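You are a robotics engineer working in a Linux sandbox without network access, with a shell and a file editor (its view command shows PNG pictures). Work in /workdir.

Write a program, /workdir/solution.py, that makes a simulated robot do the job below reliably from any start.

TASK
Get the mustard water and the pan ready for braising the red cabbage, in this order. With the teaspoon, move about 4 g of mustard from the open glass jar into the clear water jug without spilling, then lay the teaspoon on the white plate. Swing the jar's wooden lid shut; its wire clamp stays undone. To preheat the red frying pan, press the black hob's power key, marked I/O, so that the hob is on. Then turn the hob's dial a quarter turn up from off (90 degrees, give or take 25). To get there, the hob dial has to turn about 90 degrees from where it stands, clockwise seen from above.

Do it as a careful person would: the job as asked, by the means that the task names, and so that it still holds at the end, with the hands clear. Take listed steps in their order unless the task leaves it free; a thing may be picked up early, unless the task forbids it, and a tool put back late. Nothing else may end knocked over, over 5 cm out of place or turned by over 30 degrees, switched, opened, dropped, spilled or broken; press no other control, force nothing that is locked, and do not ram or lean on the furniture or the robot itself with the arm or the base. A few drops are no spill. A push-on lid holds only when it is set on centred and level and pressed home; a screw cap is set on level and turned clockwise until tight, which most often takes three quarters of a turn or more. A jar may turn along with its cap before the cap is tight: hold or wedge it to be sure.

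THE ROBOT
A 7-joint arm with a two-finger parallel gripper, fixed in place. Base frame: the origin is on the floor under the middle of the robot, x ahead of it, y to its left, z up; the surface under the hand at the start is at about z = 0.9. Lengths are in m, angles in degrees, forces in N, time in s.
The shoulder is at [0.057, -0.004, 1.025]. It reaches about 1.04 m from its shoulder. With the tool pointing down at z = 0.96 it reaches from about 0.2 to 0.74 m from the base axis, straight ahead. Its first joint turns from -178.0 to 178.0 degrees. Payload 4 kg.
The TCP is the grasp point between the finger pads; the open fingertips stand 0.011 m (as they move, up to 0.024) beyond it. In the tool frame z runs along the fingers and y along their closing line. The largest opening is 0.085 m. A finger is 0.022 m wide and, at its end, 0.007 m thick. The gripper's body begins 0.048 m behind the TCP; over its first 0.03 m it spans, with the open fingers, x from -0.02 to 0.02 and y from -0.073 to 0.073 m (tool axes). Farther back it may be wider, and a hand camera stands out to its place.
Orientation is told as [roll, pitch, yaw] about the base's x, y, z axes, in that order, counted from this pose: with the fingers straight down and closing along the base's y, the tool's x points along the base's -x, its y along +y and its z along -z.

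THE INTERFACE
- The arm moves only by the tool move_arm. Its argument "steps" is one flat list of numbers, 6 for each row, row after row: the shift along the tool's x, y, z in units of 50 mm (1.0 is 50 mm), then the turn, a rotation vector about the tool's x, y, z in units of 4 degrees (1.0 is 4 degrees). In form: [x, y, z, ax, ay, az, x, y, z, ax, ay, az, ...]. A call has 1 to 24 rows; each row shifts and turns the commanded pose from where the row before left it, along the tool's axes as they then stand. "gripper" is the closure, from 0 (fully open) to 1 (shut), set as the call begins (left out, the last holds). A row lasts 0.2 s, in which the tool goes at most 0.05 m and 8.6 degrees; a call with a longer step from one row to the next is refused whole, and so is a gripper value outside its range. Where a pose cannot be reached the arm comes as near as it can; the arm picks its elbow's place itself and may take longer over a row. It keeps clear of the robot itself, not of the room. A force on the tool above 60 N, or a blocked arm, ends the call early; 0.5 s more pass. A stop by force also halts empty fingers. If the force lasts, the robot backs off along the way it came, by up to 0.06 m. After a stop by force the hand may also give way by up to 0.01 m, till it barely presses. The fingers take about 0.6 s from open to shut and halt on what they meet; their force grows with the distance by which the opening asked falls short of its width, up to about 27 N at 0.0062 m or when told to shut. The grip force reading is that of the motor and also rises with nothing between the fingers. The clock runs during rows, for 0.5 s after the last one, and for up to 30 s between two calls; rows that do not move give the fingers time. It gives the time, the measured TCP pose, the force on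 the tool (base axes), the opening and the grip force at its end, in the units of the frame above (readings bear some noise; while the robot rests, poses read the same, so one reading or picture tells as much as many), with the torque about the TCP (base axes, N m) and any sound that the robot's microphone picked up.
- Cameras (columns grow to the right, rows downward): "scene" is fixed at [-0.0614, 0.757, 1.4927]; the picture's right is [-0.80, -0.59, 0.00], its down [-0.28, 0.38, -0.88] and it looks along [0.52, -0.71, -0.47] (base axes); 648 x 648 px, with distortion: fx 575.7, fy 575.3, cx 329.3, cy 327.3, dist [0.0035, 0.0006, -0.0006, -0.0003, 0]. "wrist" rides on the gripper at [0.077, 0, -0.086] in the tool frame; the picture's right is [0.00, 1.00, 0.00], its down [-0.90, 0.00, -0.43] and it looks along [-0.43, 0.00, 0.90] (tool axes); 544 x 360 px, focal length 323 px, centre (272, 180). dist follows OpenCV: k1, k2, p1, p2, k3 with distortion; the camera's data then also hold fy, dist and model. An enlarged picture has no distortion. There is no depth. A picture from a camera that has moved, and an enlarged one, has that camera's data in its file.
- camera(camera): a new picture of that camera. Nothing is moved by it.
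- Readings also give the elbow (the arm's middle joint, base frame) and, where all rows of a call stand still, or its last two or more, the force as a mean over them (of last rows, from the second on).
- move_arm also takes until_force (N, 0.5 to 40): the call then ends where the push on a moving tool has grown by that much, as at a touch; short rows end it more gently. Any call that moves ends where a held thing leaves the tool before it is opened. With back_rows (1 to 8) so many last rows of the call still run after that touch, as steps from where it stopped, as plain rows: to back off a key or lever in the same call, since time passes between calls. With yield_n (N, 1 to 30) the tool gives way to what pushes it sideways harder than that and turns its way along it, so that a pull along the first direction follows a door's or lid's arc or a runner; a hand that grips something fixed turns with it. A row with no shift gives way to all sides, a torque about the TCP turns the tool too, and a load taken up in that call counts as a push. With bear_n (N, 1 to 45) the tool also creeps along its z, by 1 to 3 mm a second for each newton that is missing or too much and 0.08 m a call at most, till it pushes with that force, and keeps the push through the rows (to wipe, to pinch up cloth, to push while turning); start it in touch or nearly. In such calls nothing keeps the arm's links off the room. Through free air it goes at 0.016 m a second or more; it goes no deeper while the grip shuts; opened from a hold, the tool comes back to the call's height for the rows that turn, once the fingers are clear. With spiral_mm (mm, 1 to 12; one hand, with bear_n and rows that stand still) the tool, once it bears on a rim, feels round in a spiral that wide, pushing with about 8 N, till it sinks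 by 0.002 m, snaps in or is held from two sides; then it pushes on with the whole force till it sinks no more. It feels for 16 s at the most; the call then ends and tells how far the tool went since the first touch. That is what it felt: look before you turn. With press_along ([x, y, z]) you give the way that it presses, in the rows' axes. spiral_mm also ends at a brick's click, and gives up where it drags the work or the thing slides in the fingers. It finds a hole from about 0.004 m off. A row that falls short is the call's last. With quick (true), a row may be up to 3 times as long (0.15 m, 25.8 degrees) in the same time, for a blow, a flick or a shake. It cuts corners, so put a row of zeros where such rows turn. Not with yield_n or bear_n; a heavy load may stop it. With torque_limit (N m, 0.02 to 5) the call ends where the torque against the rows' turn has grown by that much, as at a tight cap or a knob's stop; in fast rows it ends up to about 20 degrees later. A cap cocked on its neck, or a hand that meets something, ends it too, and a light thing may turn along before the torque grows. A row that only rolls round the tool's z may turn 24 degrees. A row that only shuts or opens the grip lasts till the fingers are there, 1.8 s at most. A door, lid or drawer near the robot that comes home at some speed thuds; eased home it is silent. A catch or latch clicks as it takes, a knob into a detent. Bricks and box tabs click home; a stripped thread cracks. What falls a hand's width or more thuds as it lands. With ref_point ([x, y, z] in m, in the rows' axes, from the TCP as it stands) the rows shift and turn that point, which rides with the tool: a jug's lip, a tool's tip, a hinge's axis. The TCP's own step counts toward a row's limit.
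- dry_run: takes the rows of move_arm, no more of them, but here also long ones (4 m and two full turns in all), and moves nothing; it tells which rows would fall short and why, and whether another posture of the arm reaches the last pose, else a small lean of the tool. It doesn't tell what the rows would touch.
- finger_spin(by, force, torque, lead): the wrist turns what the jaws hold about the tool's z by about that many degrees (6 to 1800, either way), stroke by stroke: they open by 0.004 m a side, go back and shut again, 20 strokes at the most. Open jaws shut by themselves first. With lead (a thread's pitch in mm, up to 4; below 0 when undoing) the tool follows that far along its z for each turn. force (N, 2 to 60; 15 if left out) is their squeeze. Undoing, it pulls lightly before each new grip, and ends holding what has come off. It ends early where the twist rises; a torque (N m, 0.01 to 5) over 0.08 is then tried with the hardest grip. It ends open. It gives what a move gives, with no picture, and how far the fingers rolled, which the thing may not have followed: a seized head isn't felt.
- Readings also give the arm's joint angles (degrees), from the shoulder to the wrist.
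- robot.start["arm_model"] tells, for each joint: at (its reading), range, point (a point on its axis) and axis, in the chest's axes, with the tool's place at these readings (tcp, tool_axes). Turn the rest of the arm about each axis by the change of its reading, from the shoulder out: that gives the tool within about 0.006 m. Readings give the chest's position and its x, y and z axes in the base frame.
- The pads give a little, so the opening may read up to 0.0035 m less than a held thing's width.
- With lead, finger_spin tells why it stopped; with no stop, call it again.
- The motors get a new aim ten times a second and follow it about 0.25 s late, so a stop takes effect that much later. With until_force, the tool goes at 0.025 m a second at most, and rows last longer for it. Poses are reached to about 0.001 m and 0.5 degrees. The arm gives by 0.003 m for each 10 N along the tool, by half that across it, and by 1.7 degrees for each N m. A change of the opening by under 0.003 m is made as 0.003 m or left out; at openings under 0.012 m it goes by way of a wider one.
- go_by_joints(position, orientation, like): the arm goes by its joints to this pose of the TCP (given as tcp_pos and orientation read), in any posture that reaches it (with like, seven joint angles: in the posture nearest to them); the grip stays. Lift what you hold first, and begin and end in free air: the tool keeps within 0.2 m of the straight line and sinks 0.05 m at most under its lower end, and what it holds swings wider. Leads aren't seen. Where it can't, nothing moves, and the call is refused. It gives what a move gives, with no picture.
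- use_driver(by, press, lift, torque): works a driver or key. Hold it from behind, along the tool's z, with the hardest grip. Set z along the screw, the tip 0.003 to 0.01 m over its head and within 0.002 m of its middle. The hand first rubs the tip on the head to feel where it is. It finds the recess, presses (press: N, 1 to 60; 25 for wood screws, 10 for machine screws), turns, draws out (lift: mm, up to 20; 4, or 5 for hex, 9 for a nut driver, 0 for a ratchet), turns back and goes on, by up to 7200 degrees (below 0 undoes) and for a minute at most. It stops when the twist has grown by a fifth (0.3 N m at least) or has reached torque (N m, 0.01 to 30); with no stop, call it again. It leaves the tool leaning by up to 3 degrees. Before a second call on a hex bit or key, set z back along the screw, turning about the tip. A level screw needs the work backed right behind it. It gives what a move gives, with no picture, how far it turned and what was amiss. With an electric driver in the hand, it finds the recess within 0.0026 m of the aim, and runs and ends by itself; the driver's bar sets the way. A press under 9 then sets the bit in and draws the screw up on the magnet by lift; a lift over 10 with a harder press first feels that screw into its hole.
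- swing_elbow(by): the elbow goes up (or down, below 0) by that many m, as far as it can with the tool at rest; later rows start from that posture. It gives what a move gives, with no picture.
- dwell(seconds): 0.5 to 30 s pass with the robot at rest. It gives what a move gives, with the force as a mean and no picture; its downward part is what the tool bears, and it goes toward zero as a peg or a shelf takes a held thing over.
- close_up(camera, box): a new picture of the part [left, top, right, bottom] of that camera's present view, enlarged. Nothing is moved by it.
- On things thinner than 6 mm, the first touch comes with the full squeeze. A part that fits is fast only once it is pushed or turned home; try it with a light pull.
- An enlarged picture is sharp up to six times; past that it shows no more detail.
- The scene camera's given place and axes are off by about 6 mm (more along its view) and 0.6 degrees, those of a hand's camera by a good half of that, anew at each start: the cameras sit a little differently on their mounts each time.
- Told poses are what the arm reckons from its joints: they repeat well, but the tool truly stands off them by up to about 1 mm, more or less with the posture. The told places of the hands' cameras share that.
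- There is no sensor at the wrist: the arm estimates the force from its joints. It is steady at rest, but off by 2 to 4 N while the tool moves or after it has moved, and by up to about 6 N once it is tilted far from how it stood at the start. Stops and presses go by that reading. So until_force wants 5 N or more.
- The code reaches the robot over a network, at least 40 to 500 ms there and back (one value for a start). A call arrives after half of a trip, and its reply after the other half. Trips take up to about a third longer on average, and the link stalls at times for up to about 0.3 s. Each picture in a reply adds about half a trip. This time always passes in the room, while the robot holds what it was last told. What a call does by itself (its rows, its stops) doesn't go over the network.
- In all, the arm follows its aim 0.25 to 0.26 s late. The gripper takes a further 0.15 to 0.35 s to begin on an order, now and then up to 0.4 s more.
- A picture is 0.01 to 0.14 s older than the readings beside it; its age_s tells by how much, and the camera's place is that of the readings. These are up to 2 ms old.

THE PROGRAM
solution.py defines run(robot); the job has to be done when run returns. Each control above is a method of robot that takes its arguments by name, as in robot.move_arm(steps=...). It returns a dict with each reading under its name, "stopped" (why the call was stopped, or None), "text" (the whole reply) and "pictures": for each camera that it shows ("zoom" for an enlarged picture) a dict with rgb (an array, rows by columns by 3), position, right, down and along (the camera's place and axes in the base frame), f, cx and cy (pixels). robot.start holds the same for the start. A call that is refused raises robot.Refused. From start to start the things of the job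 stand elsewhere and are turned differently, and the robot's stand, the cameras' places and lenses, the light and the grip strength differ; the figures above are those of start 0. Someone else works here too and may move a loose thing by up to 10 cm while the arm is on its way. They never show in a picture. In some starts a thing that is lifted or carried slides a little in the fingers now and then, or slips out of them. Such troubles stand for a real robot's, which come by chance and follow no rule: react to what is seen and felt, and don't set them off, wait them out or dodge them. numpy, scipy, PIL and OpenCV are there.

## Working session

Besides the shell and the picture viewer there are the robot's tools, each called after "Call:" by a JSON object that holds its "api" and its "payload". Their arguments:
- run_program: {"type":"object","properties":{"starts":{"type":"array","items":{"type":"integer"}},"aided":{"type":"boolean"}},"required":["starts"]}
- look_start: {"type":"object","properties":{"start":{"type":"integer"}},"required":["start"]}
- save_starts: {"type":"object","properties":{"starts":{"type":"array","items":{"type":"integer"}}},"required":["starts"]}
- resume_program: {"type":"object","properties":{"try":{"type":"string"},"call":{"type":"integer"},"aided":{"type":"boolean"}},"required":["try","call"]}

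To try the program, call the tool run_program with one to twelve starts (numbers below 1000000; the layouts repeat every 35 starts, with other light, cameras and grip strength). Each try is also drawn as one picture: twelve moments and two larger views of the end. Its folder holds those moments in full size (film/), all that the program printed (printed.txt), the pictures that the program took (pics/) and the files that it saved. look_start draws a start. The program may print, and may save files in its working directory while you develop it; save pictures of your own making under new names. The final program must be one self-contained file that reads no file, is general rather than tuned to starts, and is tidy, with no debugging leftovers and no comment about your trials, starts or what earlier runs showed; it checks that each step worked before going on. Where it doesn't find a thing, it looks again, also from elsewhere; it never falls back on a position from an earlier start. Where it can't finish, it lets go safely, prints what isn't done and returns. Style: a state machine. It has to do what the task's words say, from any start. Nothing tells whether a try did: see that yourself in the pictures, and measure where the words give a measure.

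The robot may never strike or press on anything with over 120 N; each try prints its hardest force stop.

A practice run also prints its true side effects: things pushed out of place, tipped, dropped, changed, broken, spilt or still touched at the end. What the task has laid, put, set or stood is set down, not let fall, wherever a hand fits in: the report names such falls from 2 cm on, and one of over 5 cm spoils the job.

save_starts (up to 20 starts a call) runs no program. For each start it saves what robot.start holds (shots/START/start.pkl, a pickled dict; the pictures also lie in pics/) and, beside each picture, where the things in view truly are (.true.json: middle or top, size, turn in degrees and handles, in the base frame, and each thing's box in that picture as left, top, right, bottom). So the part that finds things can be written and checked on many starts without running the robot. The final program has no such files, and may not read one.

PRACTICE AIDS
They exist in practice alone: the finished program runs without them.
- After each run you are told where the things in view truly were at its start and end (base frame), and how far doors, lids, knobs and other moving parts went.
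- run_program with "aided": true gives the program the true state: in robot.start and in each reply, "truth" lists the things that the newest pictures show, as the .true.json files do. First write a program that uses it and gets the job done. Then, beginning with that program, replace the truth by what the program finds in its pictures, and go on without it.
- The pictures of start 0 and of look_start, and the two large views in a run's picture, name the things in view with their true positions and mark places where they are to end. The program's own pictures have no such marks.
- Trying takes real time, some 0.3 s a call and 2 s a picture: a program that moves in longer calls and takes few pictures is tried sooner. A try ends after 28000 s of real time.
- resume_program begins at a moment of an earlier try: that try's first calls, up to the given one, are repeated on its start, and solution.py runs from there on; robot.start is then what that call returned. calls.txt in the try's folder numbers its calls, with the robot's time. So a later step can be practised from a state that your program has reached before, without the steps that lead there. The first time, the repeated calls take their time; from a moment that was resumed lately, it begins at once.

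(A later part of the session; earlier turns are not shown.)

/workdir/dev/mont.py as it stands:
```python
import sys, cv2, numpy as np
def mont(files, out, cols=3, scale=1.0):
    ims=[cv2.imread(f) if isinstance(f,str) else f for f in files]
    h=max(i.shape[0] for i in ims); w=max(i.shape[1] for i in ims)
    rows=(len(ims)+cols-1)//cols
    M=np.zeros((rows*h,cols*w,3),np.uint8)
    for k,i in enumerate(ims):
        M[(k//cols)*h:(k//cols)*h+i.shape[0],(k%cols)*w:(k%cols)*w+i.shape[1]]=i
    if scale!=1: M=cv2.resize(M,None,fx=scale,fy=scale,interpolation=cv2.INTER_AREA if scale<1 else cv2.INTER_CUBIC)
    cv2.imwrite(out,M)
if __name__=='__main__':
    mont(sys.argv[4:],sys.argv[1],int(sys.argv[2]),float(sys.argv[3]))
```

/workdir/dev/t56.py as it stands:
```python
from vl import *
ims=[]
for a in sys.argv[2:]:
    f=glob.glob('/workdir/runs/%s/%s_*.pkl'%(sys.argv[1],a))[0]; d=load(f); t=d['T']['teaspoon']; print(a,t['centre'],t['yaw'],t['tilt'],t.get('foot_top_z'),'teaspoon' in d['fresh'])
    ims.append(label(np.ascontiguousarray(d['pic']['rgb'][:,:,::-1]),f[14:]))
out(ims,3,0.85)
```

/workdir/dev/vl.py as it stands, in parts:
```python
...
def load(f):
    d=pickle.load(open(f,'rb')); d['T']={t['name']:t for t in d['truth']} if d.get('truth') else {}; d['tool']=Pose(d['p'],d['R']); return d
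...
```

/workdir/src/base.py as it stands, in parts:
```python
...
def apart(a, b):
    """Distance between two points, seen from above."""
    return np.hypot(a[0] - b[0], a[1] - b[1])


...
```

Call:
{"api": "run_program", "payload": {"starts": [3,7,8,9,10,12,15,16,17,18,19], "aided": true}}

```text
start 3: the program ran to its end; ended at 257 s after 135 calls; force stops 0; side effects: none; picture: runs/027_start3/film.png
truly, at the start (base frame, m): teaspoon middle [0.283, 0.319, 0.907], turned 121.0 degrees; clip-top mustard jar middle [0.65, 0.351, 0.957], turned -76.0 degrees; water jug middle [0.344, 0.088, 0.972], turned -54.0 degrees; side plate middle [0.36, -0.311, 0.91], turned -38.0 degrees; wooden jar lid middle [0.67, 0.272, 1.022], turned to 125.0 degrees (shut 0.0, open 125.0); hob power key middle [0.587, -0.145, 0.952], slid to -0.0 (shut 0.0, open 0.002); hob dial middle [0.587, -0.335, 0.965], turned to 0.0 degrees (shut 0.0, open 235.0); silicone turner middle [0.647, -0.015, 0.908], turned 180.0 degrees
truly, at the end (base frame, m): teaspoon middle [0.36, -0.31, 0.913], turned 50.0 degrees; clip-top mustard jar middle [0.65, 0.351, 0.957], turned -76.0 degrees; water jug middle [0.344, 0.088, 0.972], turned -54.0 degrees; side plate middle [0.36, -0.311, 0.91], turned -38.0 degrees; wooden jar lid middle [0.65, 0.35, 1.022], turned to -0.0 degrees (shut 0.0, open 125.0); hob power key middle [0.587, -0.145, 0.952], slid to -0.0 (shut 0.0, open 0.002); hob dial middle [0.587, -0.335, 0.965], turned to 90.2 degrees (shut 0.0, open 235.0); red frying pan middle [0.746, -0.339, 0.995], turned -108.0 degrees; glass hob middle [0.735, -0.25, 0.926], turned -90.0 degrees; silicone turner middle [0.647, -0.015, 0.908], turned 180.0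 degrees; linen drawer middle [0.406, -0.327, 0.768], slid to 0.0 (shut 0.0, open 0.34); red cabbage shred middle [0.913, -0.009, 0.954], turned -123.0 degrees
truly, parts that move: wooden jar lid turns from 0 (shut) to 125 (open) degrees: 125 at the start, -0 to 125 on the way, -0 at the end; hob power key slides from 0 (shut) to 2 (open) mm: -0 at the start, -0 to 0.9 on the way, -0 at the end; hob dial turns from 0 (shut) to 235 (open) degrees: 0 at the start, 0 to 90.2 on the way, 90.2 at the end; wire clamp lever turns from 0 (shut) to 155 (open) degrees: 155 at the start, 153 to 155 on the way, 153 at the end; wire clamp loop turns from 0 (shut) to 235 (open) degrees: 235 at the start, 235 to 235 on the way, 235 at the end; wire clamp bow slides from 0 (shut) to 9 (open) mm: -0 at the start, -0 to -0 on the way, -0 at the end; utensil drawer slides from 0 (shut) to 340 (open) mm: 0 at the start, 0 to 0 on the way, 0 at the end; linen drawer slides from 0 (shut) to 340 (open) mm: 0 at the start, 0 to 0 on the way, 0 at the end
All done.

start 7: the program ran to its end; ended at 241 s after 137 calls; force stops 0; side effects: none; picture: runs/027_start7/film.png
truly, at the start (base frame, m): teaspoon middle [0.241, 0.399, 0.907], turned 85.0 degrees; clip-top mustard jar middle [0.65, 0.351, 0.957], turned -76.0 degrees; water jug middle [0.334, 0.111, 0.972], turned 121.0 degrees; side plate middle [0.362, -0.226, 0.91], turned 35.0 degrees; wooden jar lid middle [0.67, 0.272, 1.022], turned to 125.0 degrees (shut 0.0, open 125.0); hob power key middle [0.587, -0.145, 0.952], slid to -0.0 (shut 0.0, open 0.002); hob dial middle [0.587, -0.335, 0.965], turned to 0.0 degrees (shut 0.0, open 235.0); silicone turner middle [0.647, -0.015, 0.908], turned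 180.0 degrees
truly, at the end (base frame, m): teaspoon middle [0.361, -0.225, 0.913], turned -130.0 degrees; clip-top mustard jar middle [0.65, 0.351, 0.957], turned -76.0 degrees; water jug middle [0.334, 0.111, 0.972], turned 121.0 degrees; side plate middle [0.362, -0.226, 0.91], turned 35.0 degrees; wooden jar lid middle [0.65, 0.35, 1.022], turned to -0.0 degrees (shut 0.0, open 125.0); hob power key middle [0.587, -0.145, 0.952], slid to -0.0 (shut 0.0, open 0.002); hob dial middle [0.587, -0.335, 0.965], turned to 89.8 degrees (shut 0.0, open 235.0); red frying pan middle [0.746, -0.339, 0.995], turned -108.0 degrees; glass hob middle [0.735, -0.25, 0.926], turned -90.0 degrees; silicone turner middle [0.647, -0.015, 0.908], turned 180.0 degrees; red cabbage shred middle [0.913, -0.009, 0.954], turned -123.0 degrees
truly, parts that move: wooden jar lid turns from 0 (shut) to 125 (open) degrees: 125 at the start, -0 to 125 on the way, -0 at the end; hob power key slides from 0 (shut) to 2 (open) mm: -0 at the start, -0 to 0.9 on the way, -0 at the end; hob dial turns from 0 (shut) to 235 (open) degrees: 0 at the start, 0 to 89.8 on the way, 89.8 at the end; wire clamp lever turns from 0 (shut) to 155 (open) degrees: 155 at the start, 153.6 to 155 on the way, 153.6 at the end; wire clamp loop turns from 0 (shut) to 235 (open) degrees: 235 at the start, 235 to 235 on the way, 235 at the end; wire clamp bow slides from 0 (shut) to 9 (open) mm: -0 at the start, -0 to -0 on the way, -0 at the end
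All done.

start 8: the program ran to its end; ended at 354 s after 182 calls; force stops 0; side effects: none; picture: runs/027_start8/film.png
truly, at the start (base frame, m): teaspoon middle [0.232, 0.472, 0.907], turned 56.0 degrees; clip-top mustard jar middle [0.65, 0.401, 0.957], turned -76.0 degrees; water jug middle [0.346, 0.157, 0.972], turned 158.0 degrees; side plate middle [0.35, -0.187, 0.91], turned 99.0 degrees; wooden jar lid middle [0.67, 0.322, 1.022], turned to 125.0 degrees (shut 0.0, open 125.0); hob power key middle [0.587, -0.095, 0.952], slid to -0.0 (shut 0.0, open 0.002); hob dial middle [0.587, -0.285, 0.965], turned to 0.0 degrees (shut 0.0, open 235.0); silicone turner middle [0.648, 0.035, 0.908], turned 180.0 degrees
truly, at the end (base frame, m): teaspoon middle [0.35, -0.187, 0.913], turned 70.0 degrees; clip-top mustard jar middle [0.65, 0.401, 0.957], turned -75.0 degrees; water jug middle [0.346, 0.157, 0.972], turned 158.0 degrees; side plate middle [0.35, -0.187, 0.91], turned 99.0 degrees; wooden jar lid middle [0.65, 0.4, 1.022], turned to -0.0 degrees (shut 0.0, open 125.0); hob power key middle [0.587, -0.095, 0.952], slid to -0.0 (shut 0.0, open 0.002); hob dial middle [0.587, -0.285, 0.965], turned to 89.8 degrees (shut 0.0, open 235.0); red frying pan middle [0.746, -0.289, 0.995], turned -108.0 degrees; glass hob middle [0.735, -0.2, 0.926], turned -90.0 degrees; silicone turner middle [0.648, 0.035, 0.908], turned 180.0 degrees
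truly, parts that move: wooden jar lid turns from 0 (shut) to 125 (open) degrees: 125 at the start, -0 to 125 on the way, -0 at the end; hob power key slides from 0 (shut) to 2 (open) mm: -0 at the start, -0 to 1 on the way, -0 at the end; hob dial turns from 0 (shut) to 235 (open) degrees: 0 at the start, 0 to 89.8 on the way, 89.8 at the end; wire clamp lever turns from 0 (shut) to 155 (open) degrees: 155 at the start, 154.1 to 155 on the way, 154.1 at the end; wire clamp loop turns from 0 (shut) to 235 (open) degrees: 235 at the start, 235 to 235 on the way, 235 at the end; wire clamp bow slides from 0 (shut) to 9 (open) mm: -0 at the start, -0 to -0 on the way, -0 at the end
reach_jar: the arm did not get there: stopped in row 4: the held thing left the tool; the commanded pose is now the measured one
take_spoon: the arm did not get there: stopped in row 4: the held thing left the tool; the commanded pose is now the measured one
All done.

start 9: the program ran to its end; ended at 244 s after 131 calls; force stops 0; side effects: none; picture: runs/027_start9/film.png
truly, at the start (base frame, m): teaspoon middle [0.406, 0.401, 0.907], turned 96.0 degrees; clip-top mustard jar middle [0.65, 0.351, 0.957], turned -76.0 degrees; water jug middle [0.366, 0.105, 0.972], turned -94.0 degrees; side plate middle [0.371, -0.192, 0.91], turned 174.0 degrees; wooden jar lid middle [0.67, 0.272, 1.022], turned to 125.0 degrees (shut 0.0, open 125.0); hob power key middle [0.587, -0.145, 0.952], slid to -0.0 (shut 0.0, open 0.002); hob dial middle [0.587, -0.335, 0.965], turned to 0.0 degrees (shut 0.0, open 235.0); heap of mustard middle [0.595, 0.294, 0.927]; wire clamp lever middle [0.637, 0.401, 1.017], turned to 155.0 degrees (shut 0.0, open 155.0); little mustard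 dish middle [0.595, 0.293, 0.918], turned -92.0 degrees; wire clamp loop middle [0.634, 0.413, 1.006], turned to 235.0 degrees (shut 0.0, open 235.0); wire clamp bow middle [0.63, 0.427, 1.007], slid to -0.0 (shut 0.0, open 0.009); frankfurter sausage middle [0.65, 0.247, 0.927]; hot dog bun middle [0.656, 0.24, 0.931]; burlap cloth middle [0.664, 0.329, 0.901], its own corners [[0.467, 0.436, 0.901], [0.617, 0.109, 0.901], [0.862, 0.222, 0.901], [0.715, 0.55, 0.901]], 100% lying open
truly, at the end (base frame, m): teaspoon middle [0.372, -0.191, 0.913], turned 70.0 degrees; clip-top mustard jar middle [0.65, 0.351, 0.957], turned -76.0 degrees; water jug middle [0.366, 0.105, 0.972], turned -94.0 degrees; side plate middle [0.371, -0.192, 0.91], turned 174.0 degrees; wooden jar lid middle [0.65, 0.35, 1.021], turned to -0.0 degrees (shut 0.0, open 125.0); hob power key middle [0.587, -0.145, 0.952], slid to -0.0 (shut 0.0, open 0.002); hob dial middle [0.587, -0.335, 0.965], turned to 90.4 degrees (shut 0.0, open 235.0); red frying pan middle [0.746, -0.339, 0.995], turned -108.0 degrees; glass hob middle [0.735, -0.25, 0.926], turned -90.0 degrees; silicone turner middle [0.647, -0.015, 0.908], turned 180.0 degrees
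truly, parts that move: wooden jar lid turns from 0 (shut) to 125 (open) degrees: 125 at the start, -0 to 125 on the way, -0 at the end; hob power key slides from 0 (shut) to 2 (open) mm: -0 at the start, -0 to 0.9 on the way, -0 at the end; hob dial turns from 0 (shut) to 235 (open) degrees: 0 at the start, 0 to 90.4 on the way, 90.4 at the end; wire clamp lever turns from 0 (shut) to 155 (open) degrees: 155 at the start, 153.6 to 155 on the way, 153.6 at the end; wire clamp loop turns from 0 (shut) to 235 (open) degrees: 235 at the start, 235 to 235 on the way, 235 at the end; wire clamp bow slides from 0 (shut) to 9 (open) mm: -0 at the start, -0 to -0 on the way, -0 at the end
All done.

start 10: the program ran to its end; ended at 274 s after 150 calls; force stops 0; side effects: none; picture: runs/027_start10/film.png
truly, at the start (base frame, m): teaspoon middle [0.343, 0.405, 0.907], turned 142.0 degrees; clip-top mustard jar middle [0.65, 0.351, 0.957], turned -76.0 degrees; water jug middle [0.327, 0.206, 0.972], turned -13.0 degrees; side plate middle [0.393, -0.252, 0.91], turned 13.0 degrees; wooden jar lid middle [0.67, 0.272, 1.022], turned to 125.0 degrees (shut 0.0, open 125.0); hob power key middle [0.587, -0.145, 0.952], slid to -0.0 (shut 0.0, open 0.002); hob dial middle [0.587, -0.335, 0.965], turned to 0.0 degrees (shut 0.0, open 235.0); heap of mustard middle [0.595, 0.294, 0.927]; little mustard dish middle [0.595, 0.293, 0.918], turned -92.0 degrees; silicone turner middle [0.647, -0.015, 0.908], turned 180.0 degrees; hot dog bun middle [0.656, 0.24, 0.931]; frankfurter sausage middle [0.65, 0.247, 0.927]; wire clamp lever middle [0.637, 0.401, 1.017], turned to 155.0 degrees (shut 0.0, open 155.0)
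truly, at the end (base frame, m): teaspoon middle [0.394, -0.255, 0.913], turned -120.0 degrees; clip-top mustard jar middle [0.65, 0.351, 0.957], turned -76.0 degrees; water jug middle [0.327, 0.206, 0.972], turned -13.0 degrees; side plate middle [0.393, -0.252, 0.91], turned 13.0 degrees; wooden jar lid middle [0.65, 0.35, 1.021], turned to -0.0 degrees (shut 0.0, open 125.0); hob power key middle [0.587, -0.145, 0.952], slid to -0.0 (shut 0.0, open 0.002); hob dial middle [0.587, -0.335, 0.965], turned to 90.0 degrees (shut 0.0, open 235.0); red frying pan middle [0.746, -0.339, 0.995], turned -108.0 degrees; glass hob middle [0.735, -0.25, 0.926], turned -90.0 degrees; silicone turner middle [0.647, -0.015, 0.908], turned 180.0 degrees; linen drawer middle [0.406, -0.327, 0.768], slid to 0.0 (shut 0.0, open 0.34)
truly, parts that move: wooden jar lid turns from 0 (shut) to 125 (open) degrees: 125 at the start, -0 to 125 on the way, -0 at the end; hob power key slides from 0 (shut) to 2 (open) mm: -0 at the start, -0 to 0.9 on the way, -0 at the end; hob dial turns from 0 (shut) to 235 (open) degrees: 0 at the start, 0 to 90 on the way, 90 at the end; wire clamp lever turns from 0 (shut) to 155 (open) degrees: 155 at the start, 153.7 to 155 on the way, 153.7 at the end; wire clamp loop turns from 0 (shut) to 235 (open) degrees: 235 at the start, 235 to 235 on the way, 235 at the end; wire clamp bow slides from 0 (shut) to 9 (open) mm: -0 at the start, -0 to -0 on the way, -0 at the end; utensil drawer slides from 0 (shut) to 340 (open) mm: 0 at the start, 0 to 0 on the way, 0 at the end; linen drawer slides from 0 (shut) to 340 (open) mm: 0 at the start, 0 to 0 on the way, 0 at the end
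turn_spoon: the arm did not get there: stopped in row 5: the held thing left the tool; the commanded pose is now the measured one
All done.

start 12: the program ran to its end; ended at 249 s after 126 calls; force stops 0; side effects: none; picture: runs/027_start12/film.png
truly, at the start (base frame, m): teaspoon middle [0.382, 0.126, 0.907], turned -43.0 degrees; clip-top mustard jar middle [0.65, 0.151, 0.957], turned -76.0 degrees; water jug middle [0.339, -0.099, 0.972], turned 9.0 degrees; side plate middle [0.389, -0.435, 0.91], turned -121.0 degrees; wooden jar lid middle [0.67, 0.072, 1.022], turned to 125.0 degrees (shut 0.0, open 125.0); hob power key middle [0.587, -0.345, 0.952], slid to -0.0 (shut 0.0, open 0.002); hob dial middle [0.587, -0.535, 0.965], turned to 0.0 degrees (shut 0.0, open 235.0); heap of mustard middle [0.595, 0.094, 0.927]; little mustard dish middle [0.595, 0.093, 0.918], turned -92.0 degrees; silicone turner middle [0.647, -0.215, 0.908], turned 180.0 degrees
truly, at the end (base frame, m): teaspoon middle [0.389, -0.435, 0.913], turned 0.0 degrees; clip-top mustard jar middle [0.65, 0.151, 0.957], turned -75.0 degrees; water jug middle [0.339, -0.099, 0.972], turned 9.0 degrees; side plate middle [0.389, -0.435, 0.91], turned -121.0 degrees; wooden jar lid middle [0.65, 0.15, 1.021], turned to -0.0 degrees (shut 0.0, open 125.0); hob power key middle [0.587, -0.345, 0.952], slid to -0.0 (shut 0.0, open 0.002); hob dial middle [0.587, -0.535, 0.965], turned to 90.1 degrees (shut 0.0, open 235.0); red frying pan middle [0.746, -0.539, 0.995], turned -108.0 degrees; glass hob middle [0.735, -0.45, 0.926], turned -90.0 degrees; silicone turner middle [0.647, -0.215, 0.908], turned 180.0 degrees; linen drawer middle [0.406,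 -0.527, 0.768], slid to 0.0 (shut 0.0, open 0.34); red cabbage shred middle [0.913, -0.209, 0.954], turned -123.0 degrees; red cabbage shred middle [0.904, -0.19, 0.945], turned 176.0 degrees; red cabbage shred middle [0.917, -0.21, 0.947], turned 32.0 degrees
truly, parts that move: wooden jar lid turns from 0 (shut) to 125 (open) degrees: 125 at the start, -0 to 125 on the way, -0 at the end; hob power key slides from 0 (shut) to 2 (open) mm: -0 at the start, -0 to 0.9 on the way, -0 at the end; hob dial turns from 0 (shut) to 235 (open) degrees: 0 at the start, 0 to 90.1 on the way, 90.1 at the end; wire clamp lever turns from 0 (shut) to 155 (open) degrees: 155 at the start, 153.1 to 155 on the way, 153.1 at the end; wire clamp loop turns from 0 (shut) to 235 (open) degrees: 235 at the start, 235 to 235 on the way, 235 at the end; wire clamp bow slides from 0 (shut) to 9 (open) mm: -0 at the start, -0 to -0 on the way, -0 at the end; utensil drawer slides from 0 (shut) to 340 (open) mm: 0 at the start, 0 to 0 on the way, 0 at the end; linen drawer slides from 0 (shut) to 340 (open) mm: 0 at the start, 0 to 0 on the way, 0 at the end
All done.

start 15: the program ran to its end; ended at 246 s after 141 calls; force stops 0; side effects: none; picture: runs/027_start15/film.png
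truly, at the start (base frame, m): teaspoon middle [0.393, 0.441, 0.907], turned -129.0 degrees; clip-top mustard jar middle [0.65, 0.301, 0.957], turned -76.0 degrees; water jug middle [0.349, 0.042, 0.972], turned -13.0 degrees; side plate middle [0.398, -0.223, 0.91], turned 7.0 degrees; wooden jar lid middle [0.67, 0.222, 1.022], turned to 125.0 degrees (shut 0.0, open 125.0); hob power key middle [0.587, -0.195, 0.952], slid to -0.0 (shut 0.0, open 0.002); hob dial middle [0.587, -0.385, 0.965], turned to 0.0 degrees (shut 0.0, open 235.0)
truly, at the end (base frame, m): teaspoon middle [0.398, -0.223, 0.913], turned 70.0 degrees; clip-top mustard jar middle [0.65, 0.301, 0.957], turned -76.0 degrees; water jug middle [0.349, 0.042, 0.972], turned -13.0 degrees; side plate middle [0.398, -0.223, 0.91], turned 7.0 degrees; wooden jar lid middle [0.65, 0.3, 1.022], turned to -0.0 degrees (shut 0.0, open 125.0); hob power key middle [0.587, -0.195, 0.952], slid to -0.0 (shut 0.0, open 0.002); hob dial middle [0.587, -0.385, 0.965], turned to 89.8 degrees (shut 0.0, open 235.0); red frying pan middle [0.746, -0.389, 0.995], turned -108.0 degrees; glass hob middle [0.735, -0.3, 0.926], turned -90.0 degrees; silicone turner middle [0.647, -0.065, 0.908], turned 180.0 degrees
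truly, parts that move: wooden jar lid turns from 0 (shut) to 125 (open) degrees: 125 at the start, -0 to 125 on the way, -0 at the end; hob power key slides from 0 (shut) to 2 (open) mm: -0 at the start, -0 to 1 on the way, -0 at the end; hob dial turns from 0 (shut) to 235 (open) degrees: 0 at the start, 0 to 89.8 on the way, 89.8 at the end; wire clamp lever turns from 0 (shut) to 155 (open) degrees: 155 at the start, 152.5 to 155 on the way, 152.5 at the end; wire clamp bow slides from 0 (shut) to 9 (open) mm: -0 at the start, -0 to -0 on the way, -0 at the end; wire clamp loop turns from 0 (shut) to 235 (open) degrees: 235 at the start, 235 to 235 on the way, 235 at the end
All done.

start 16: the program ran to its end; ended at 229 s after 135 calls; force stops 0; side effects: none; picture: runs/027_start16/film.png
truly, at the start (base frame, m): teaspoon middle [0.232, 0.254, 0.907], turned 92.0 degrees; clip-top mustard jar middle [0.65, 0.351, 0.957], turned -76.0 degrees; water jug middle [0.367, 0.073, 0.972], turned 175.0 degrees; side plate middle [0.351, -0.226, 0.91], turned 76.0 degrees; wooden jar lid middle [0.67, 0.272, 1.022], turned to 125.0 degrees (shut 0.0, open 125.0); hob power key middle [0.587, -0.145, 0.952], slid to -0.0 (shut 0.0, open 0.002); hob dial middle [0.587, -0.335, 0.965], turned to 0.0 degrees (shut 0.0, open 235.0); silicone turner middle [0.647, -0.015, 0.908], turned 180.0 degrees
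truly, at the end (base frame, m): teaspoon middle [0.351, -0.226, 0.913], turned 60.0 degrees; clip-top mustard jar middle [0.65, 0.35, 0.957], turned -75.0 degrees; water jug middle [0.367, 0.073, 0.972], turned 175.0 degrees; side plate middle [0.351, -0.226, 0.91], turned 76.0 degrees; wooden jar lid middle [0.65, 0.349, 1.022], turned to -0.0 degrees (shut 0.0, open 125.0); hob power key middle [0.587, -0.145, 0.952], slid to -0.0 (shut 0.0, open 0.002); hob dial middle [0.587, -0.335, 0.965], turned to 90.0 degrees (shut 0.0, open 235.0); red frying pan middle [0.746, -0.339, 0.995], turned -108.0 degrees; glass hob middle [0.735, -0.25, 0.926], turned -90.0 degrees; silicone turner middle [0.647, -0.015, 0.908], turned 180.0 degrees; linen drawer middle [0.406, -0.327, 0.768], slid to 0.0 (shut 0.0, open 0.34); red cabbage shred middle [0.913, -0.009, 0.954], turned -123.0 degrees
truly, parts that move: wooden jar lid turns from 0 (shut) to 125 (open) degrees: 125 at the start, -0 to 125 on the way, -0 at the end; hob power key slides from 0 (shut) to 2 (open) mm: -0 at the start, -0 to 1 on the way, -0 at the end; hob dial turns from 0 (shut) to 235 (open) degrees: 0 at the start, 0 to 90 on the way, 90 at the end; wire clamp lever turns from 0 (shut) to 155 (open) degrees: 155 at the start, 153.1 to 155 on the way, 153.1 at the end; wire clamp loop turns from 0 (shut) to 235 (open) degrees: 235 at the start, 235 to 235 on the way, 235 at the end; wire clamp bow slides from 0 (shut) to 9 (open) mm: -0 at the start, -0 to -0 on the way, -0 at the end; utensil drawer slides from 0 (shut) to 340 (open) mm: 0 at the start, 0 to 0 on the way, 0 at the end; linen drawer slides from 0 (shut) to 340 (open) mm: 0 at the start, 0 to 0 on the way, 0 at the end
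All done.

start 17: the program ran to its end; ended at 281 s after 139 calls; force stops 0; side effects: none; picture: runs/027_start17/film.png
truly, at the start (base frame, m): teaspoon middle [0.416, 0.519, 0.907], turned -83.0 degrees; clip-top mustard jar middle [0.65, 0.351, 0.957], turned -76.0 degrees; water jug middle [0.282, 0.33, 0.972], turned 97.0 degrees; side plate middle [0.325, -0.274, 0.91], turned -88.0 degrees; wooden jar lid middle [0.67, 0.272, 1.022], turned to 125.0 degrees (shut 0.0, open 125.0); hob power key middle [0.587, -0.145, 0.952], slid to -0.0 (shut 0.0, open 0.002); hob dial middle [0.587, -0.335, 0.965], turned to 0.0 degrees (shut 0.0, open 235.0); silicone turner middle [0.647, -0.015, 0.908], turned 180.0 degrees
truly, at the end (base frame, m): teaspoon middle [0.325, -0.273, 0.913], turned 50.0 degrees; clip-top mustard jar middle [0.65, 0.351, 0.957], turned -76.0 degrees; water jug middle [0.282, 0.33, 0.972], turned 97.0 degrees; side plate middle [0.325, -0.274, 0.91], turned -88.0 degrees; wooden jar lid middle [0.65, 0.35, 1.022], turned to -0.0 degrees (shut 0.0, open 125.0); hob power key middle [0.587, -0.145, 0.952], slid to -0.0 (shut 0.0, open 0.002); hob dial middle [0.587, -0.335, 0.965], turned to 89.2 degrees (shut 0.0, open 235.0); red frying pan middle [0.746, -0.339, 0.995], turned -108.0 degrees; glass hob middle [0.735, -0.25, 0.926], turned -90.0 degrees; silicone turner middle [0.647, -0.015, 0.908], turned 180.0 degrees
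truly, parts that move: wooden jar lid turns from 0 (shut) to 125 (open) degrees: 125 at the start, -0 to 125 on the way, -0 at the end; hob power key slides from 0 (shut) to 2 (open) mm: -0 at the start, -0 to 1 on the way, -0 at the end; hob dial turns from 0 (shut) to 235 (open) degrees: 0 at the start, 0 to 89.3 on the way, 89.2 at the end; wire clamp lever turns from 0 (shut) to 155 (open) degrees: 155 at the start, 152.8 to 155 on the way, 152.8 at the end; wire clamp loop turns from 0 (shut) to 235 (open) degrees: 235 at the start, 235 to 235 on the way, 235 at the end; wire clamp bow slides from 0 (shut) to 9 (open) mm: -0 at the start, -0 to -0 on the way, -0 at the end
All done.

start 18: the program ran to its end; ended at 222 s after 127 calls; force stops 0; side effects: none; picture: runs/027_start18/film.png
truly, at the start (base frame, m): teaspoon middle [0.368, 0.426, 0.907], turned -175.0 degrees; clip-top mustard jar middle [0.65, 0.351, 0.957], turned -76.0 degrees; water jug middle [0.335, 0.093, 0.972], turned 145.0 degrees; side plate middle [0.377, -0.225, 0.91], turned -48.0 degrees; wooden jar lid middle [0.67, 0.272, 1.022], turned to 125.0 degrees (shut 0.0, open 125.0); hob dial middle [0.587, -0.335, 0.965], turned to 0.0 degrees (shut 0.0, open 235.0)
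truly, at the end (base frame, m): teaspoon middle [0.379, -0.224, 0.913], turned 60.0 degrees; clip-top mustard jar middle [0.65, 0.351, 0.957], turned -76.0 degrees; water jug middle [0.335, 0.093, 0.972], turned 145.0 degrees; side plate middle [0.377, -0.225, 0.91], turned -48.0 degrees; wooden jar lid middle [0.65, 0.35, 1.021], turned to -0.0 degrees (shut 0.0, open 125.0); hob power key middle [0.587, -0.145, 0.952], slid to -0.0 (shut 0.0, open 0.002); hob dial middle [0.587, -0.335, 0.965], turned to 89.5 degrees (shut 0.0, open 235.0); red frying pan middle [0.746, -0.339, 0.995], turned -108.0 degrees; glass hob middle [0.735, -0.25, 0.926], turned -90.0 degrees; silicone turner middle [0.647, -0.015, 0.908], turned -180.0 degrees; red cabbage shred middle [0.913, -0.009, 0.954], turned -123.0 degrees
truly, parts that move: wooden jar lid turns from 0 (shut) to 125 (open) degrees: 125 at the start, -0 to 125 on the way, -0 at the end; hob dial turns from 0 (shut) to 235 (open) degrees: 0 at the start, 0 to 89.5 on the way, 89.5 at the end; wire clamp lever turns from 0 (shut) to 155 (open) degrees: 155 at the start, 154.1 to 155 on the way, 154.1 at the end; hob power key slides from 0 (shut) to 2 (open) mm: -0 at the start, -0 to 0.9 on the way, -0 at the end; wire clamp loop turns from 0 (shut) to 235 (open) degrees: 235 at the start, 235 to 235 on the way, 235 at the end; wire clamp bow slides from 0 (shut) to 9 (open) mm: -0 at the start, -0 to -0 on the way, -0 at the end
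All done.

start 19: the program ran to its end; ended at 301 s after 170 calls; force stops 0; side effects: none; picture: runs/027_start19/film.png
truly, at the start (base frame, m): teaspoon middle [0.334, 0.43, 0.907], turned 120.0 degrees; clip-top mustard jar middle [0.65, 0.351, 0.957], turned -76.0 degrees; water jug middle [0.328, 0.143, 0.972], turned 162.0 degrees; side plate middle [0.411, -0.188, 0.91], turned -106.0 degrees; wooden jar lid middle [0.67, 0.272, 1.022], turned to 125.0 degrees (shut 0.0, open 125.0); hob power key middle [0.587, -0.145, 0.952], slid to -0.0 (shut 0.0, open 0.002); hob dial middle [0.587, -0.335, 0.965], turned to 0.0 degrees (shut 0.0, open 235.0); silicone turner middle [0.647, -0.015, 0.908], turned -180.0 degrees
truly, at the end (base frame, m): teaspoon middle [0.411, -0.187, 0.913], turned 69.0 degrees; clip-top mustard jar middle [0.65, 0.351, 0.957], turned -76.0 degrees; water jug middle [0.328, 0.143, 0.972], turned 162.0 degrees; side plate middle [0.411, -0.188, 0.91], turned -106.0 degrees; wooden jar lid middle [0.65, 0.35, 1.022], turned to -0.0 degrees (shut 0.0, open 125.0); hob power key middle [0.587, -0.145, 0.952], slid to -0.0 (shut 0.0, open 0.002); hob dial middle [0.587, -0.335, 0.965], turned to 89.4 degrees (shut 0.0, open 235.0); red frying pan middle [0.746, -0.339, 0.995], turned -108.0 degrees; glass hob middle [0.735, -0.25, 0.926], turned -90.0 degrees; silicone turner middle [0.647, -0.015, 0.908], turned -180.0 degrees; linen drawer middle [0.406, -0.327, 0.768], slid to 0.0 (shut 0.0, open 0.34); red cabbage shred middle [0.913, -0.009, 0.954], turned -123.0 degrees
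truly, parts that move: wooden jar lid turns from 0 (shut) to 125 (open) degrees: 125 at the start, -0 to 125 on the way, -0 at the end; hob power key slides from 0 (shut) to 2 (open) mm: -0 at the start, -0 to 0.9 on the way, -0 at the end; hob dial turns from 0 (shut) to 235 (open) degrees: 0 at the start, 0 to 89.4 on the way, 89.4 at the end; wire clamp lever turns from 0 (shut) to 155 (open) degrees: 155 at the start, 153 to 155 on the way, 153 at the end; wire clamp loop turns from 0 (shut) to 235 (open) degrees: 235 at the start, 235 to 235 on the way, 235 at the end; wire clamp bow slides from 0 (shut) to 9 (open) mm: -0 at the start, -0 to -0 on the way, -0 at the end; utensil drawer slides from 0 (shut) to 340 (open) mm: 0 at the start, 0 to 0 on the way, 0 at the end; linen drawer slides from 0 (shut) to 340 (open) mm: 0 at the start, 0 to 0 on the way, 0 at the end
reach_jar: the arm did not get there: stopped in row 7: the held thing left the tool; the commanded pose is now the measured one
All done.
```

```bash
cd /workdir && python dev/summ.py 027
```

```text
027_start3 LTUTRSSCPYyJjhKhDh 3.5 4.1 0.0 d-6 d90 corner -64..-63 joints 4
    s:spoon 0.54/4 s:jar 0.75/5 s:jug 0.56/1 s:plate 0.71/3 s:panel 0.79/2 f:jug 0.69/2 f:jar 0.44/2 open 0.69/2 f:spoon 0.46/1 f:held 0.53/2 f:shut 0.65/2 f:panel 0.55/1
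027_start7 LTUTRSCPYyJjhKhDh 4.1 0.0 d-6 d88 corner -63..-62 joints 8
    s:spoon 0.54/6 s:jar 0.75/4 s:jug 0.52/0 s:plate 0.67/2 s:panel 0.79/2 f:jug 0.90/1 f:jar 0.31/2 open 0.70/1 f:spoon 0.44/6 f:held 0.51/3 f:shut 0.69/2 f:panel 0.56/1
      REFUSED go_by_joints it found no way there; nothing moved
      REFUSED go_by_joints it found no way there; nothing moved
      REFUSED go_by_joints it found no way there; nothing moved
027_start8 LTUTR!TUT!TRSCPYyJjhKhDh 4.2 0.0 d-6 d88 corner -64..-56 joints 8
    s:spoon 0.43/5 s:jar 0.76/3 s:jug 0.53/0 s:plate 0.67/1 s:panel 0.79/1 f:jug 0.71/2 f:jar 0.41/2 open 0.70/1 f:spoon 0.47/1 f:held 0.40/2 f:shut 0.62/2 f:panel 0.60/1
      TROUBLE reach_jar Trouble('the arm did not get there: stopped in row 4: the held thing left the tool; the commanded pose is now the measured
      TROUBLE take_spoon Trouble('the arm did not get there: stopped in row 4: the held thing left the tool; the commanded pose is now the measure
027_start9 LTUTRSCPYyJjhKhDh 4.1 0.0 d-6 d90 corner -62..-56 joints 6
    s:spoon 0.48/1 s:jar 0.72/3 s:jug 0.49/1 s:plate 0.68/3 s:panel 0.78/1 f:jug 0.79/2 f:jar 0.46/1 open 0.63/0 f:spoon 0.43/1 f:held 0.49/2 f:shut 0.61/1 f:panel 0.56/1
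027_start10 LTU!TUTRSCPYyJjhKhDh 4.1 0.0 d-6 d90 corner -63..-56 joints 8
    s:spoon 0.52/3 s:jar 0.71/2 s:jug 0.63/1 s:plate 0.65/3 s:panel 0.79/1 f:jug 0.71/2 f:jar 0.34/0 open 0.71/0 f:spoon 0.45/3 f:held 0.49/2 f:shut 0.60/1 f:panel 0.59/0
      TROUBLE turn_spoon Trouble('the arm did not get there: stopped in row 5: the held thing left the tool; the commanded pose is now the measure
      REFUSED go_by_joints it found no way there; nothing moved
027_start12 LTUTRSCPYyJjhKhDh 4.0 0.0 d-6 d90 corner -64..-63 joints 4
    s:spoon 0.47/3 s:jar 0.70/2 s:jug 0.51/2 s:plate 0.69/1 s:panel 0.79/1 f:jug 0.77/3 f:jar 0.38/0 open 0.64/0 f:spoon 0.40/1 f:held 0.52/2 f:shut 0.59/2 f:panel 0.63/1
027_start15 LTUTRSSCPYyJjhKhDh 3.2 4.4 0.0 d-8 d90 corner -64..-60 joints 7
    s:spoon 0.49/6 s:jar 0.70/2 s:jug 0.48/1 s:plate 0.70/1 s:panel 0.79/2 f:jug 0.65/1 f:jar 0.45/1 open 0.66/0 f:spoon 0.40/1 f:held 0.43/3 f:shut 0.64/1 f:panel 0.63/1
027_start16 LTUTRSCPYyJjhKhDh 4.3 0.0 d-4 d90 corner -63..-62 joints 7
    s:spoon 0.53/3 s:jar 0.73/3 s:jug 0.74/2 s:plate 0.72/2 s:panel 0.80/1 f:jug 0.73/1 f:jar 0.44/1 open 0.67/1 f:spoon 0.46/1 f:held 0.52/1 f:shut 0.49/2 f:panel 0.53/1
      REFUSED go_by_joints it found no way there; nothing moved
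      REFUSED go_by_joints it found no way there; nothing moved
027_start17 LTUTRSCPYyJjhKhDh 4.0 0.0 d-6 d90 corner -64..-63 joints 9
    s:spoon 0.41/7 s:jar 0.67/2 s:jug 0.71/1 s:plate 0.69/2 s:panel 0.80/1 f:jug 0.55/3 f:jar 0.41/0 open 0.64/0 f:spoon 0.35/1 f:held 0.51/2 f:shut 0.65/1 f:panel 0.57/1
      REFUSED go_by_joints it found no way there; nothing moved
      REFUSED go_by_joints it found no way there; nothing moved
027_start18 LTUTRSCPYyJjhKhDh 3.7 0.0 d-4 d88 corner -64..-63 joints 4
    s:spoon 0.56/3 s:jar 0.67/5 s:jug 0.56/1 s:plate 0.75/3 s:panel 0.82/2 f:jug 0.66/2 f:jar 0.47/2 open 0.67/1 f:spoon 0.52/2 f:held 0.54/2 f:shut 0.65/2 f:panel 0.54/1
027_start19 LTUTR!TUTRSCPYyJjhKhDh 4.1 0.0 d-6 d90 corner -63..-46 joints 8
    s:spoon 0.48/4 s:jar 0.72/1 s:jug 0.54/2 s:plate 0.73/3 s:panel 0.79/1 f:jug 0.84/2 f:jar 0.38/0 open 0.65/0 f:spoon 0.41/3 f:held 0.47/4 f:shut 0.58/1 f:panel 0.62/1
      TROUBLE reach_jar Trouble('the arm did not get there: stopped in row 7: the held thing left the tool; the commanded pose is now the measured
      REFUSED go_by_joints it found no way there; nothing moved
      REFUSED go_by_joints it found no way there; nothing moved
```

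```bash
cd /workdir && grep -h "heard\|sound" runs/027*/log.txt | sed 's/.*\(\[.*\]\)$/\1/' | sort | uniq -c; awk '/STATE shut_lid/,/STATE check_hob/' runs/027_start9/log.txt | cut -c1-220; cd dev; cat > t59.py <<'EOF'
from vl import *
for r in sorted(glob.glob('/workdir/runs/02[1-7]*')):
    first={}; moved=[]
    for f in sorted(glob.glob(r+'/[0-9][0-9]_*.pkl'))[:12]:
        d=load(f)
        for n,t in d['T'].items():
            if 'shred' in n: continue
            if n not in first: first[n]=t
            elif apart(first[n]['centre'],t['centre'])>0.01 and 'turn_spoon' not in ''.join(moved): moved.append('%s %s %.3f'%(os.path.basename(f),n,apart(first[n]['centre'],t['centre']))); first[n]=t
    if moved: print(r[14:],moved)
EOF
python t59.py
```

```text
     11 ['heard: click']
     12 ['heard: thud']
STATE shut_lid t 169.4
    move t 175.9 [0.623, 0.3332, 1.1531] q [22, 30, -16, 52, 10, 72, -5] w 0.0851 F [1.4, -0.7, 1.9]  
  pic 31_shut_lid 
  spot_jar 0.72 [0.6492 0.3505 1.013 ] 0.0 err [-0.8 -0.5] 75.5  (0.0s)
  pic 32_shut_lid 0.16
  fit_jar 0.81 [0.6498 0.3506 1.013 ] 0.0 err [-0.2 -0.4] 75.5  (0.0s)
  find_open_lid 0.63 [0.6498 0.3506 1.013 ] -75.5 err [-0.2 -0.4] 0.0  (0.0s)
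    move t 177.7 [0.6229, 0.3329, 1.1606] q [22, 30, -16, 50, 10, 73, -5] w 0.0851 F [1.6, 0.0, 1.9]  
    go_b t 182.8 [0.6794, 0.1989, 1.1603] q [-2, 29, -1, 66, -48, 67, 78] w 0.0851 F [2.6, 0.7, 1.5]  
    move t 184.1 [0.68, 0.1984, 1.1094] q [-3, 30, -3, 73, -50, 61, 85] w 0.0851 F [2.7, 1.0, 1.6]  
  pic 33_shut_lid 0.16
  fit_jar 0.50 [0.6491 0.351  1.013 ] -75.5 err [-0.9  0. ] 0.0  (0.0s)
    move t 186.4 [0.6797, 0.1988, 1.0131] q [-4, 35, -5, 83, -56, 52, 99] w 0.0 F [1.3, 0.1, 1.8]  
    move t 188.3 [0.6691, 0.2381, 1.0135] q [0, 34, -6, 86, -57, 47, 97] w 0.0 F [3.4, -0.2, 1.3]  
    move t 193.8 [0.6515, 0.3069, 1.0752] q [7, 29, -5, 82, -52, 47, 83] w 0.0 F [4.3, 0.6, 2.5]  
    move t 195.5 [0.6465, 0.3266, 1.0677] q [9, 30, -5, 83, -52, 44, 82] w 0.0 F [2.4, 0.8, 1.6]  ['heard: thud']
    move t 196.8 [0.6459, 0.3265, 1.11] q [11, 27, -2, 78, -49, 49, 76] w 0.0851 F [3.0, 0.5, 2.3]  
STATE check_lid t 196.8
    move t 199.4 [0.6219, 0.3345, 1.1525] q [42, 30, 24, 53, -15, 73, 8] w 0.0851 F [1.5, 0.7, 1.2]  
  pic 34_check_lid 0.16
  fit_shut_lid 0.61 [0.6494 0.3498 1.013 ] -75.5 err [-0.6 -1.2] 0.0  (0.1s)
  mustard_shows 0.0
STATE check_hob t 199.4
027_start7 ['12_turn_spoon.pkl teaspoon 0.079']
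```

```bash
cd /workdir && awk '/pic 06_look/,/STATE reach_jar/' runs/027_start7/log.txt | cut -c1-170; cd dev; python t56.py 027_start7 01 09 10 11 12 13 14 2>&1 | tail -8
```

```text
  pic 06_look_around 
  spot_spoon 0.57 [0.245  0.4475 0.9096] 84.0 err [-0.1  1.2] -1.0  (2.9s)
  spot_jar 0.75 [0.646 0.348 1.013] 0.0 err [-4. -3.] 75.5  (0.3s)
  spot_jug 0.52 [0.342 0.098 1.045] 0.0 err [ 0.4 -0.3] 0.0  (0.6s)
  spot_plate 0.88 [ 0.363 -0.225  0.92 ] 0.0 err [1. 1.] 0.0  (0.1s)
  spot_panel 0.79 [ 0.585 -0.24   0.952] -90.0 err [-2.  0.] -0.0  (2.1s)
    move t 36.5 [0.3106, 0.087, 1.3143] q [7, -18, -4, 75, -4, 97, 5] w 0.0852 F [0.2, 1.4, 0.7]  
  pic 07_look_around 
  spot_jug 0.79 [0.342 0.098 1.045] 0.0 err [ 0.4 -0.3] 0.0  (0.0s)
  fit_jug 0.91 [0.3419 0.0971 1.045 ] 0.0 err [ 0.2 -1.2] 0.0  (0.0s)
    move t 39.9 [0.6203, 0.3294, 1.1514] q [23, 30, -15, 53, 9, 71, -4] w 0.0852 F [-0.4, 1.8, 0.3]  
  pic 08_look_around 
  spot_jar 0.91 [0.65  0.35  1.013] 0.0 err [ 0. -1.] 75.5  (0.0s)
  pic 09_look_around 0.16
  fit_jar 0.85 [0.6495 0.3501 1.013 ] 0.0 err [-0.5 -0.9] 75.5  (0.0s)
  find_open_lid 0.76 [0.6495 0.3501 1.013 ] -75.5 err [-0.5 -0.9] 0.0  (0.0s)
STATE take_spoon t 39.9
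    move t 43.7 [0.2261, 0.3715, 1.1295] q [33, -4, -28, 100, -4, 58, 4] w 0.0852 F [-1.1, 0.2, 0.9]  
  pic 10_take_spoon 
  spot_spoon 0.60 [0.245  0.4478 0.9096] 84.0 err [-0.1  1.4] -1.0  (0.7s)
  pic 11_take_spoon 0.18
  rest level 0.49 along 0.14 tilt 0
  fit_spoon 0.49 [0.2451 0.4457 0.9096] 85.1 err [-0.  -0.6] 0.1  (0.4s)
STATE turn_spoon t 43.7
    move t 48.1 [0.2408, 0.3942, 0.9605] q [43, 24, -30, 95, 13, 63, 7] w 0.0852 F [-0.5, 1.1, 0.4]  
  pic 12_turn_spoon 0.18
  rest level 0.44 along -0.16 tilt 0
  fit_spoon 0.44 [0.233  0.3741 0.9096] 86.1 err [0.7 5.7] 0.1  (0.5s)
    move t 50.8 [0.2292, 0.3218, 0.9339] q [37, 18, -31, 110, 11, 54, 11] w 0.026 F [-1.2, 1.3, -0.7]  
    move t 52.7 [0.229, 0.3221, 0.9237] q [38, 19, -31, 111, 12, 53, 10] w 0.026 F [0.0, 0.1, 1.3] stopped in row 7: the force on the tool changed by as much as was asked
    move t 53.7 [0.2292, 0.3224, 0.926] q [37, 19, -31, 110, 12, 53, 10] w 0.026 F [0.1, 0.3, 1.0]  
    move t 55.7 [0.2292, 0.3223, 0.9259] q [37, 19, -31, 110, 12, 53, 10] w 0.0064 F [0.2, 0.3, 1.1]  
    move t 56.9 [0.2294, 0.3221, 0.9404] q [37, 17, -31, 109, 11, 55, 11] w 0.0064 F [-0.1, -0.2, 0.1]  
    move t 58.9 [0.2891, 0.4048, 0.941] q [41, 30, -28, 90, 15, 63, 11] w 0.0064 F [-1.0, 0.5, 0.0]  
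    move t 61.1 [0.2901, 0.4051, 0.941] q [34, 33, -41, 90, 23, 65, 54] w 0.0064 F [-0.8, 1.2, -0.1]  
    move t 62.1 [0.289, 0.405, 0.9375] q [34, 33, -40, 90, 23, 65, 54] w 0.0064 F [-1.1, 2.1, -0.7]  
    move t 64.2 [0.2895, 0.405, 0.9259] q [34, 34, -40, 91, 24, 63, 53] w 0.0064 F [-0.7, 0.3, 1.0] stopped in row 7: the force on the tool changed by as much as was aske
    move t 65.2 [0.2894, 0.4052, 0.927] q [34, 34, -40, 91, 24, 63, 53] w 0.0064 F [-1.2, 0.9, 0.2]  
    move t 67.2 [0.2894, 0.4052, 0.927] q [34, 34, -40, 91, 24, 63, 53] w 0.026 F [-1.2, 1.0, 0.3]  
    move t 68.6 [0.2892, 0.4057, 0.9571] q [34, 32, -41, 88, 22, 67, 54] w 0.026 F [-0.4, -0.1, 0.5]  
    move t 70.4 [0.289, 0.4042, 1.1103] q [35, 26, -43, 67, 17, 92, 60] w 0.0852 F [-0.3, 0.7, 0.2]  
STATE take_spoon t 70.4
    move t 74.0 [0.271, 0.3811, 1.128] q [23, 0, -35, 97, -1, 57, 2] w 0.0852 F [-0.7, 0.9, 0.4]  
  pic 13_take_spoon 
  spot_spoon 0.54 [0.2589 0.431  0.9096] 138.0 err [-6.5  2.4] 3.0  (0.6s)
  pic 14_take_spoon 0.18
  rest level 0.48 along 0.10 tilt 5
  fit_spoon 0.48 [0.2644 0.4288 0.9096] 134.8 err [-1.   0.2] -0.2  (0.5s)
    move t 80.0 [0.3193, 0.3725, 0.963] q [10, 41, -18, 97, -45, 73, 133] w 0.0852 F [-2.3, 0.3, 1.0]  
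  pic 15_take_spoon 0.18
  rest level 0.49 along 0.57 tilt 5
    move t 82.1 [0.3195, 0.3743, 0.9291] q [10, 45, -18, 96, -45, 71, 136] w 0.0256 F [-1.1, 0.4, 0.2]  
    move t 84.0 [0.3197, 0.3739, 0.9216] q [10, 46, -18, 97, -45, 70, 137] w 0.0256 F [-1.2, 0.1, 1.2] stopped in row 6: the force on the tool changed by as much as was a
    move t 85.0 [0.3196, 0.3742, 0.9232] q [10, 46, -18, 97, -45, 70, 137] w 0.0256 F [-1.2, 0.8, 0.2]  
    move t 87.0 [0.3196, 0.3742, 0.9232] q [10, 46, -18, 97, -45, 70, 137] w 0.0072 F [-1.0, 0.9, 0.2]  
    move t 88.4 [0.3197, 0.3739, 0.9637] q [10, 42, -19, 95, -44, 74, 132] w 0.0072 F [-1.5, 0.9, -0.3]  
  pic 16_take_spoon 0.08
  fit_held_spoon 0.59 [0.2641 0.4288 0.9498] 135.4 err [-0.3  0.2  3.4] 0.4 hold [27.2  0.2 74.6] pitch 0.9 corner -62.8 (0.4s)
STATE reach_jar t 88.4
01 [0.241, 0.399, 0.907] 85.0 0 [0.9, 0.914] True
09 [0.241, 0.399, 0.907] 85.0 0 [0.9, 0.914] True
10 [0.241, 0.399, 0.907] 85.0 0 [0.9, 0.914] True
11 [0.241, 0.399, 0.907] 85.0 0 [0.9, 0.914] True
12 [0.229, 0.321, 0.907] 86.0 0 [0.9, 0.914] True
13 [0.299, 0.395, 0.907] 135.0 5 [0.899, 0.915] True
14 [0.299, 0.395, 0.907] 135.0 5 [0.899, 0.915] True
```

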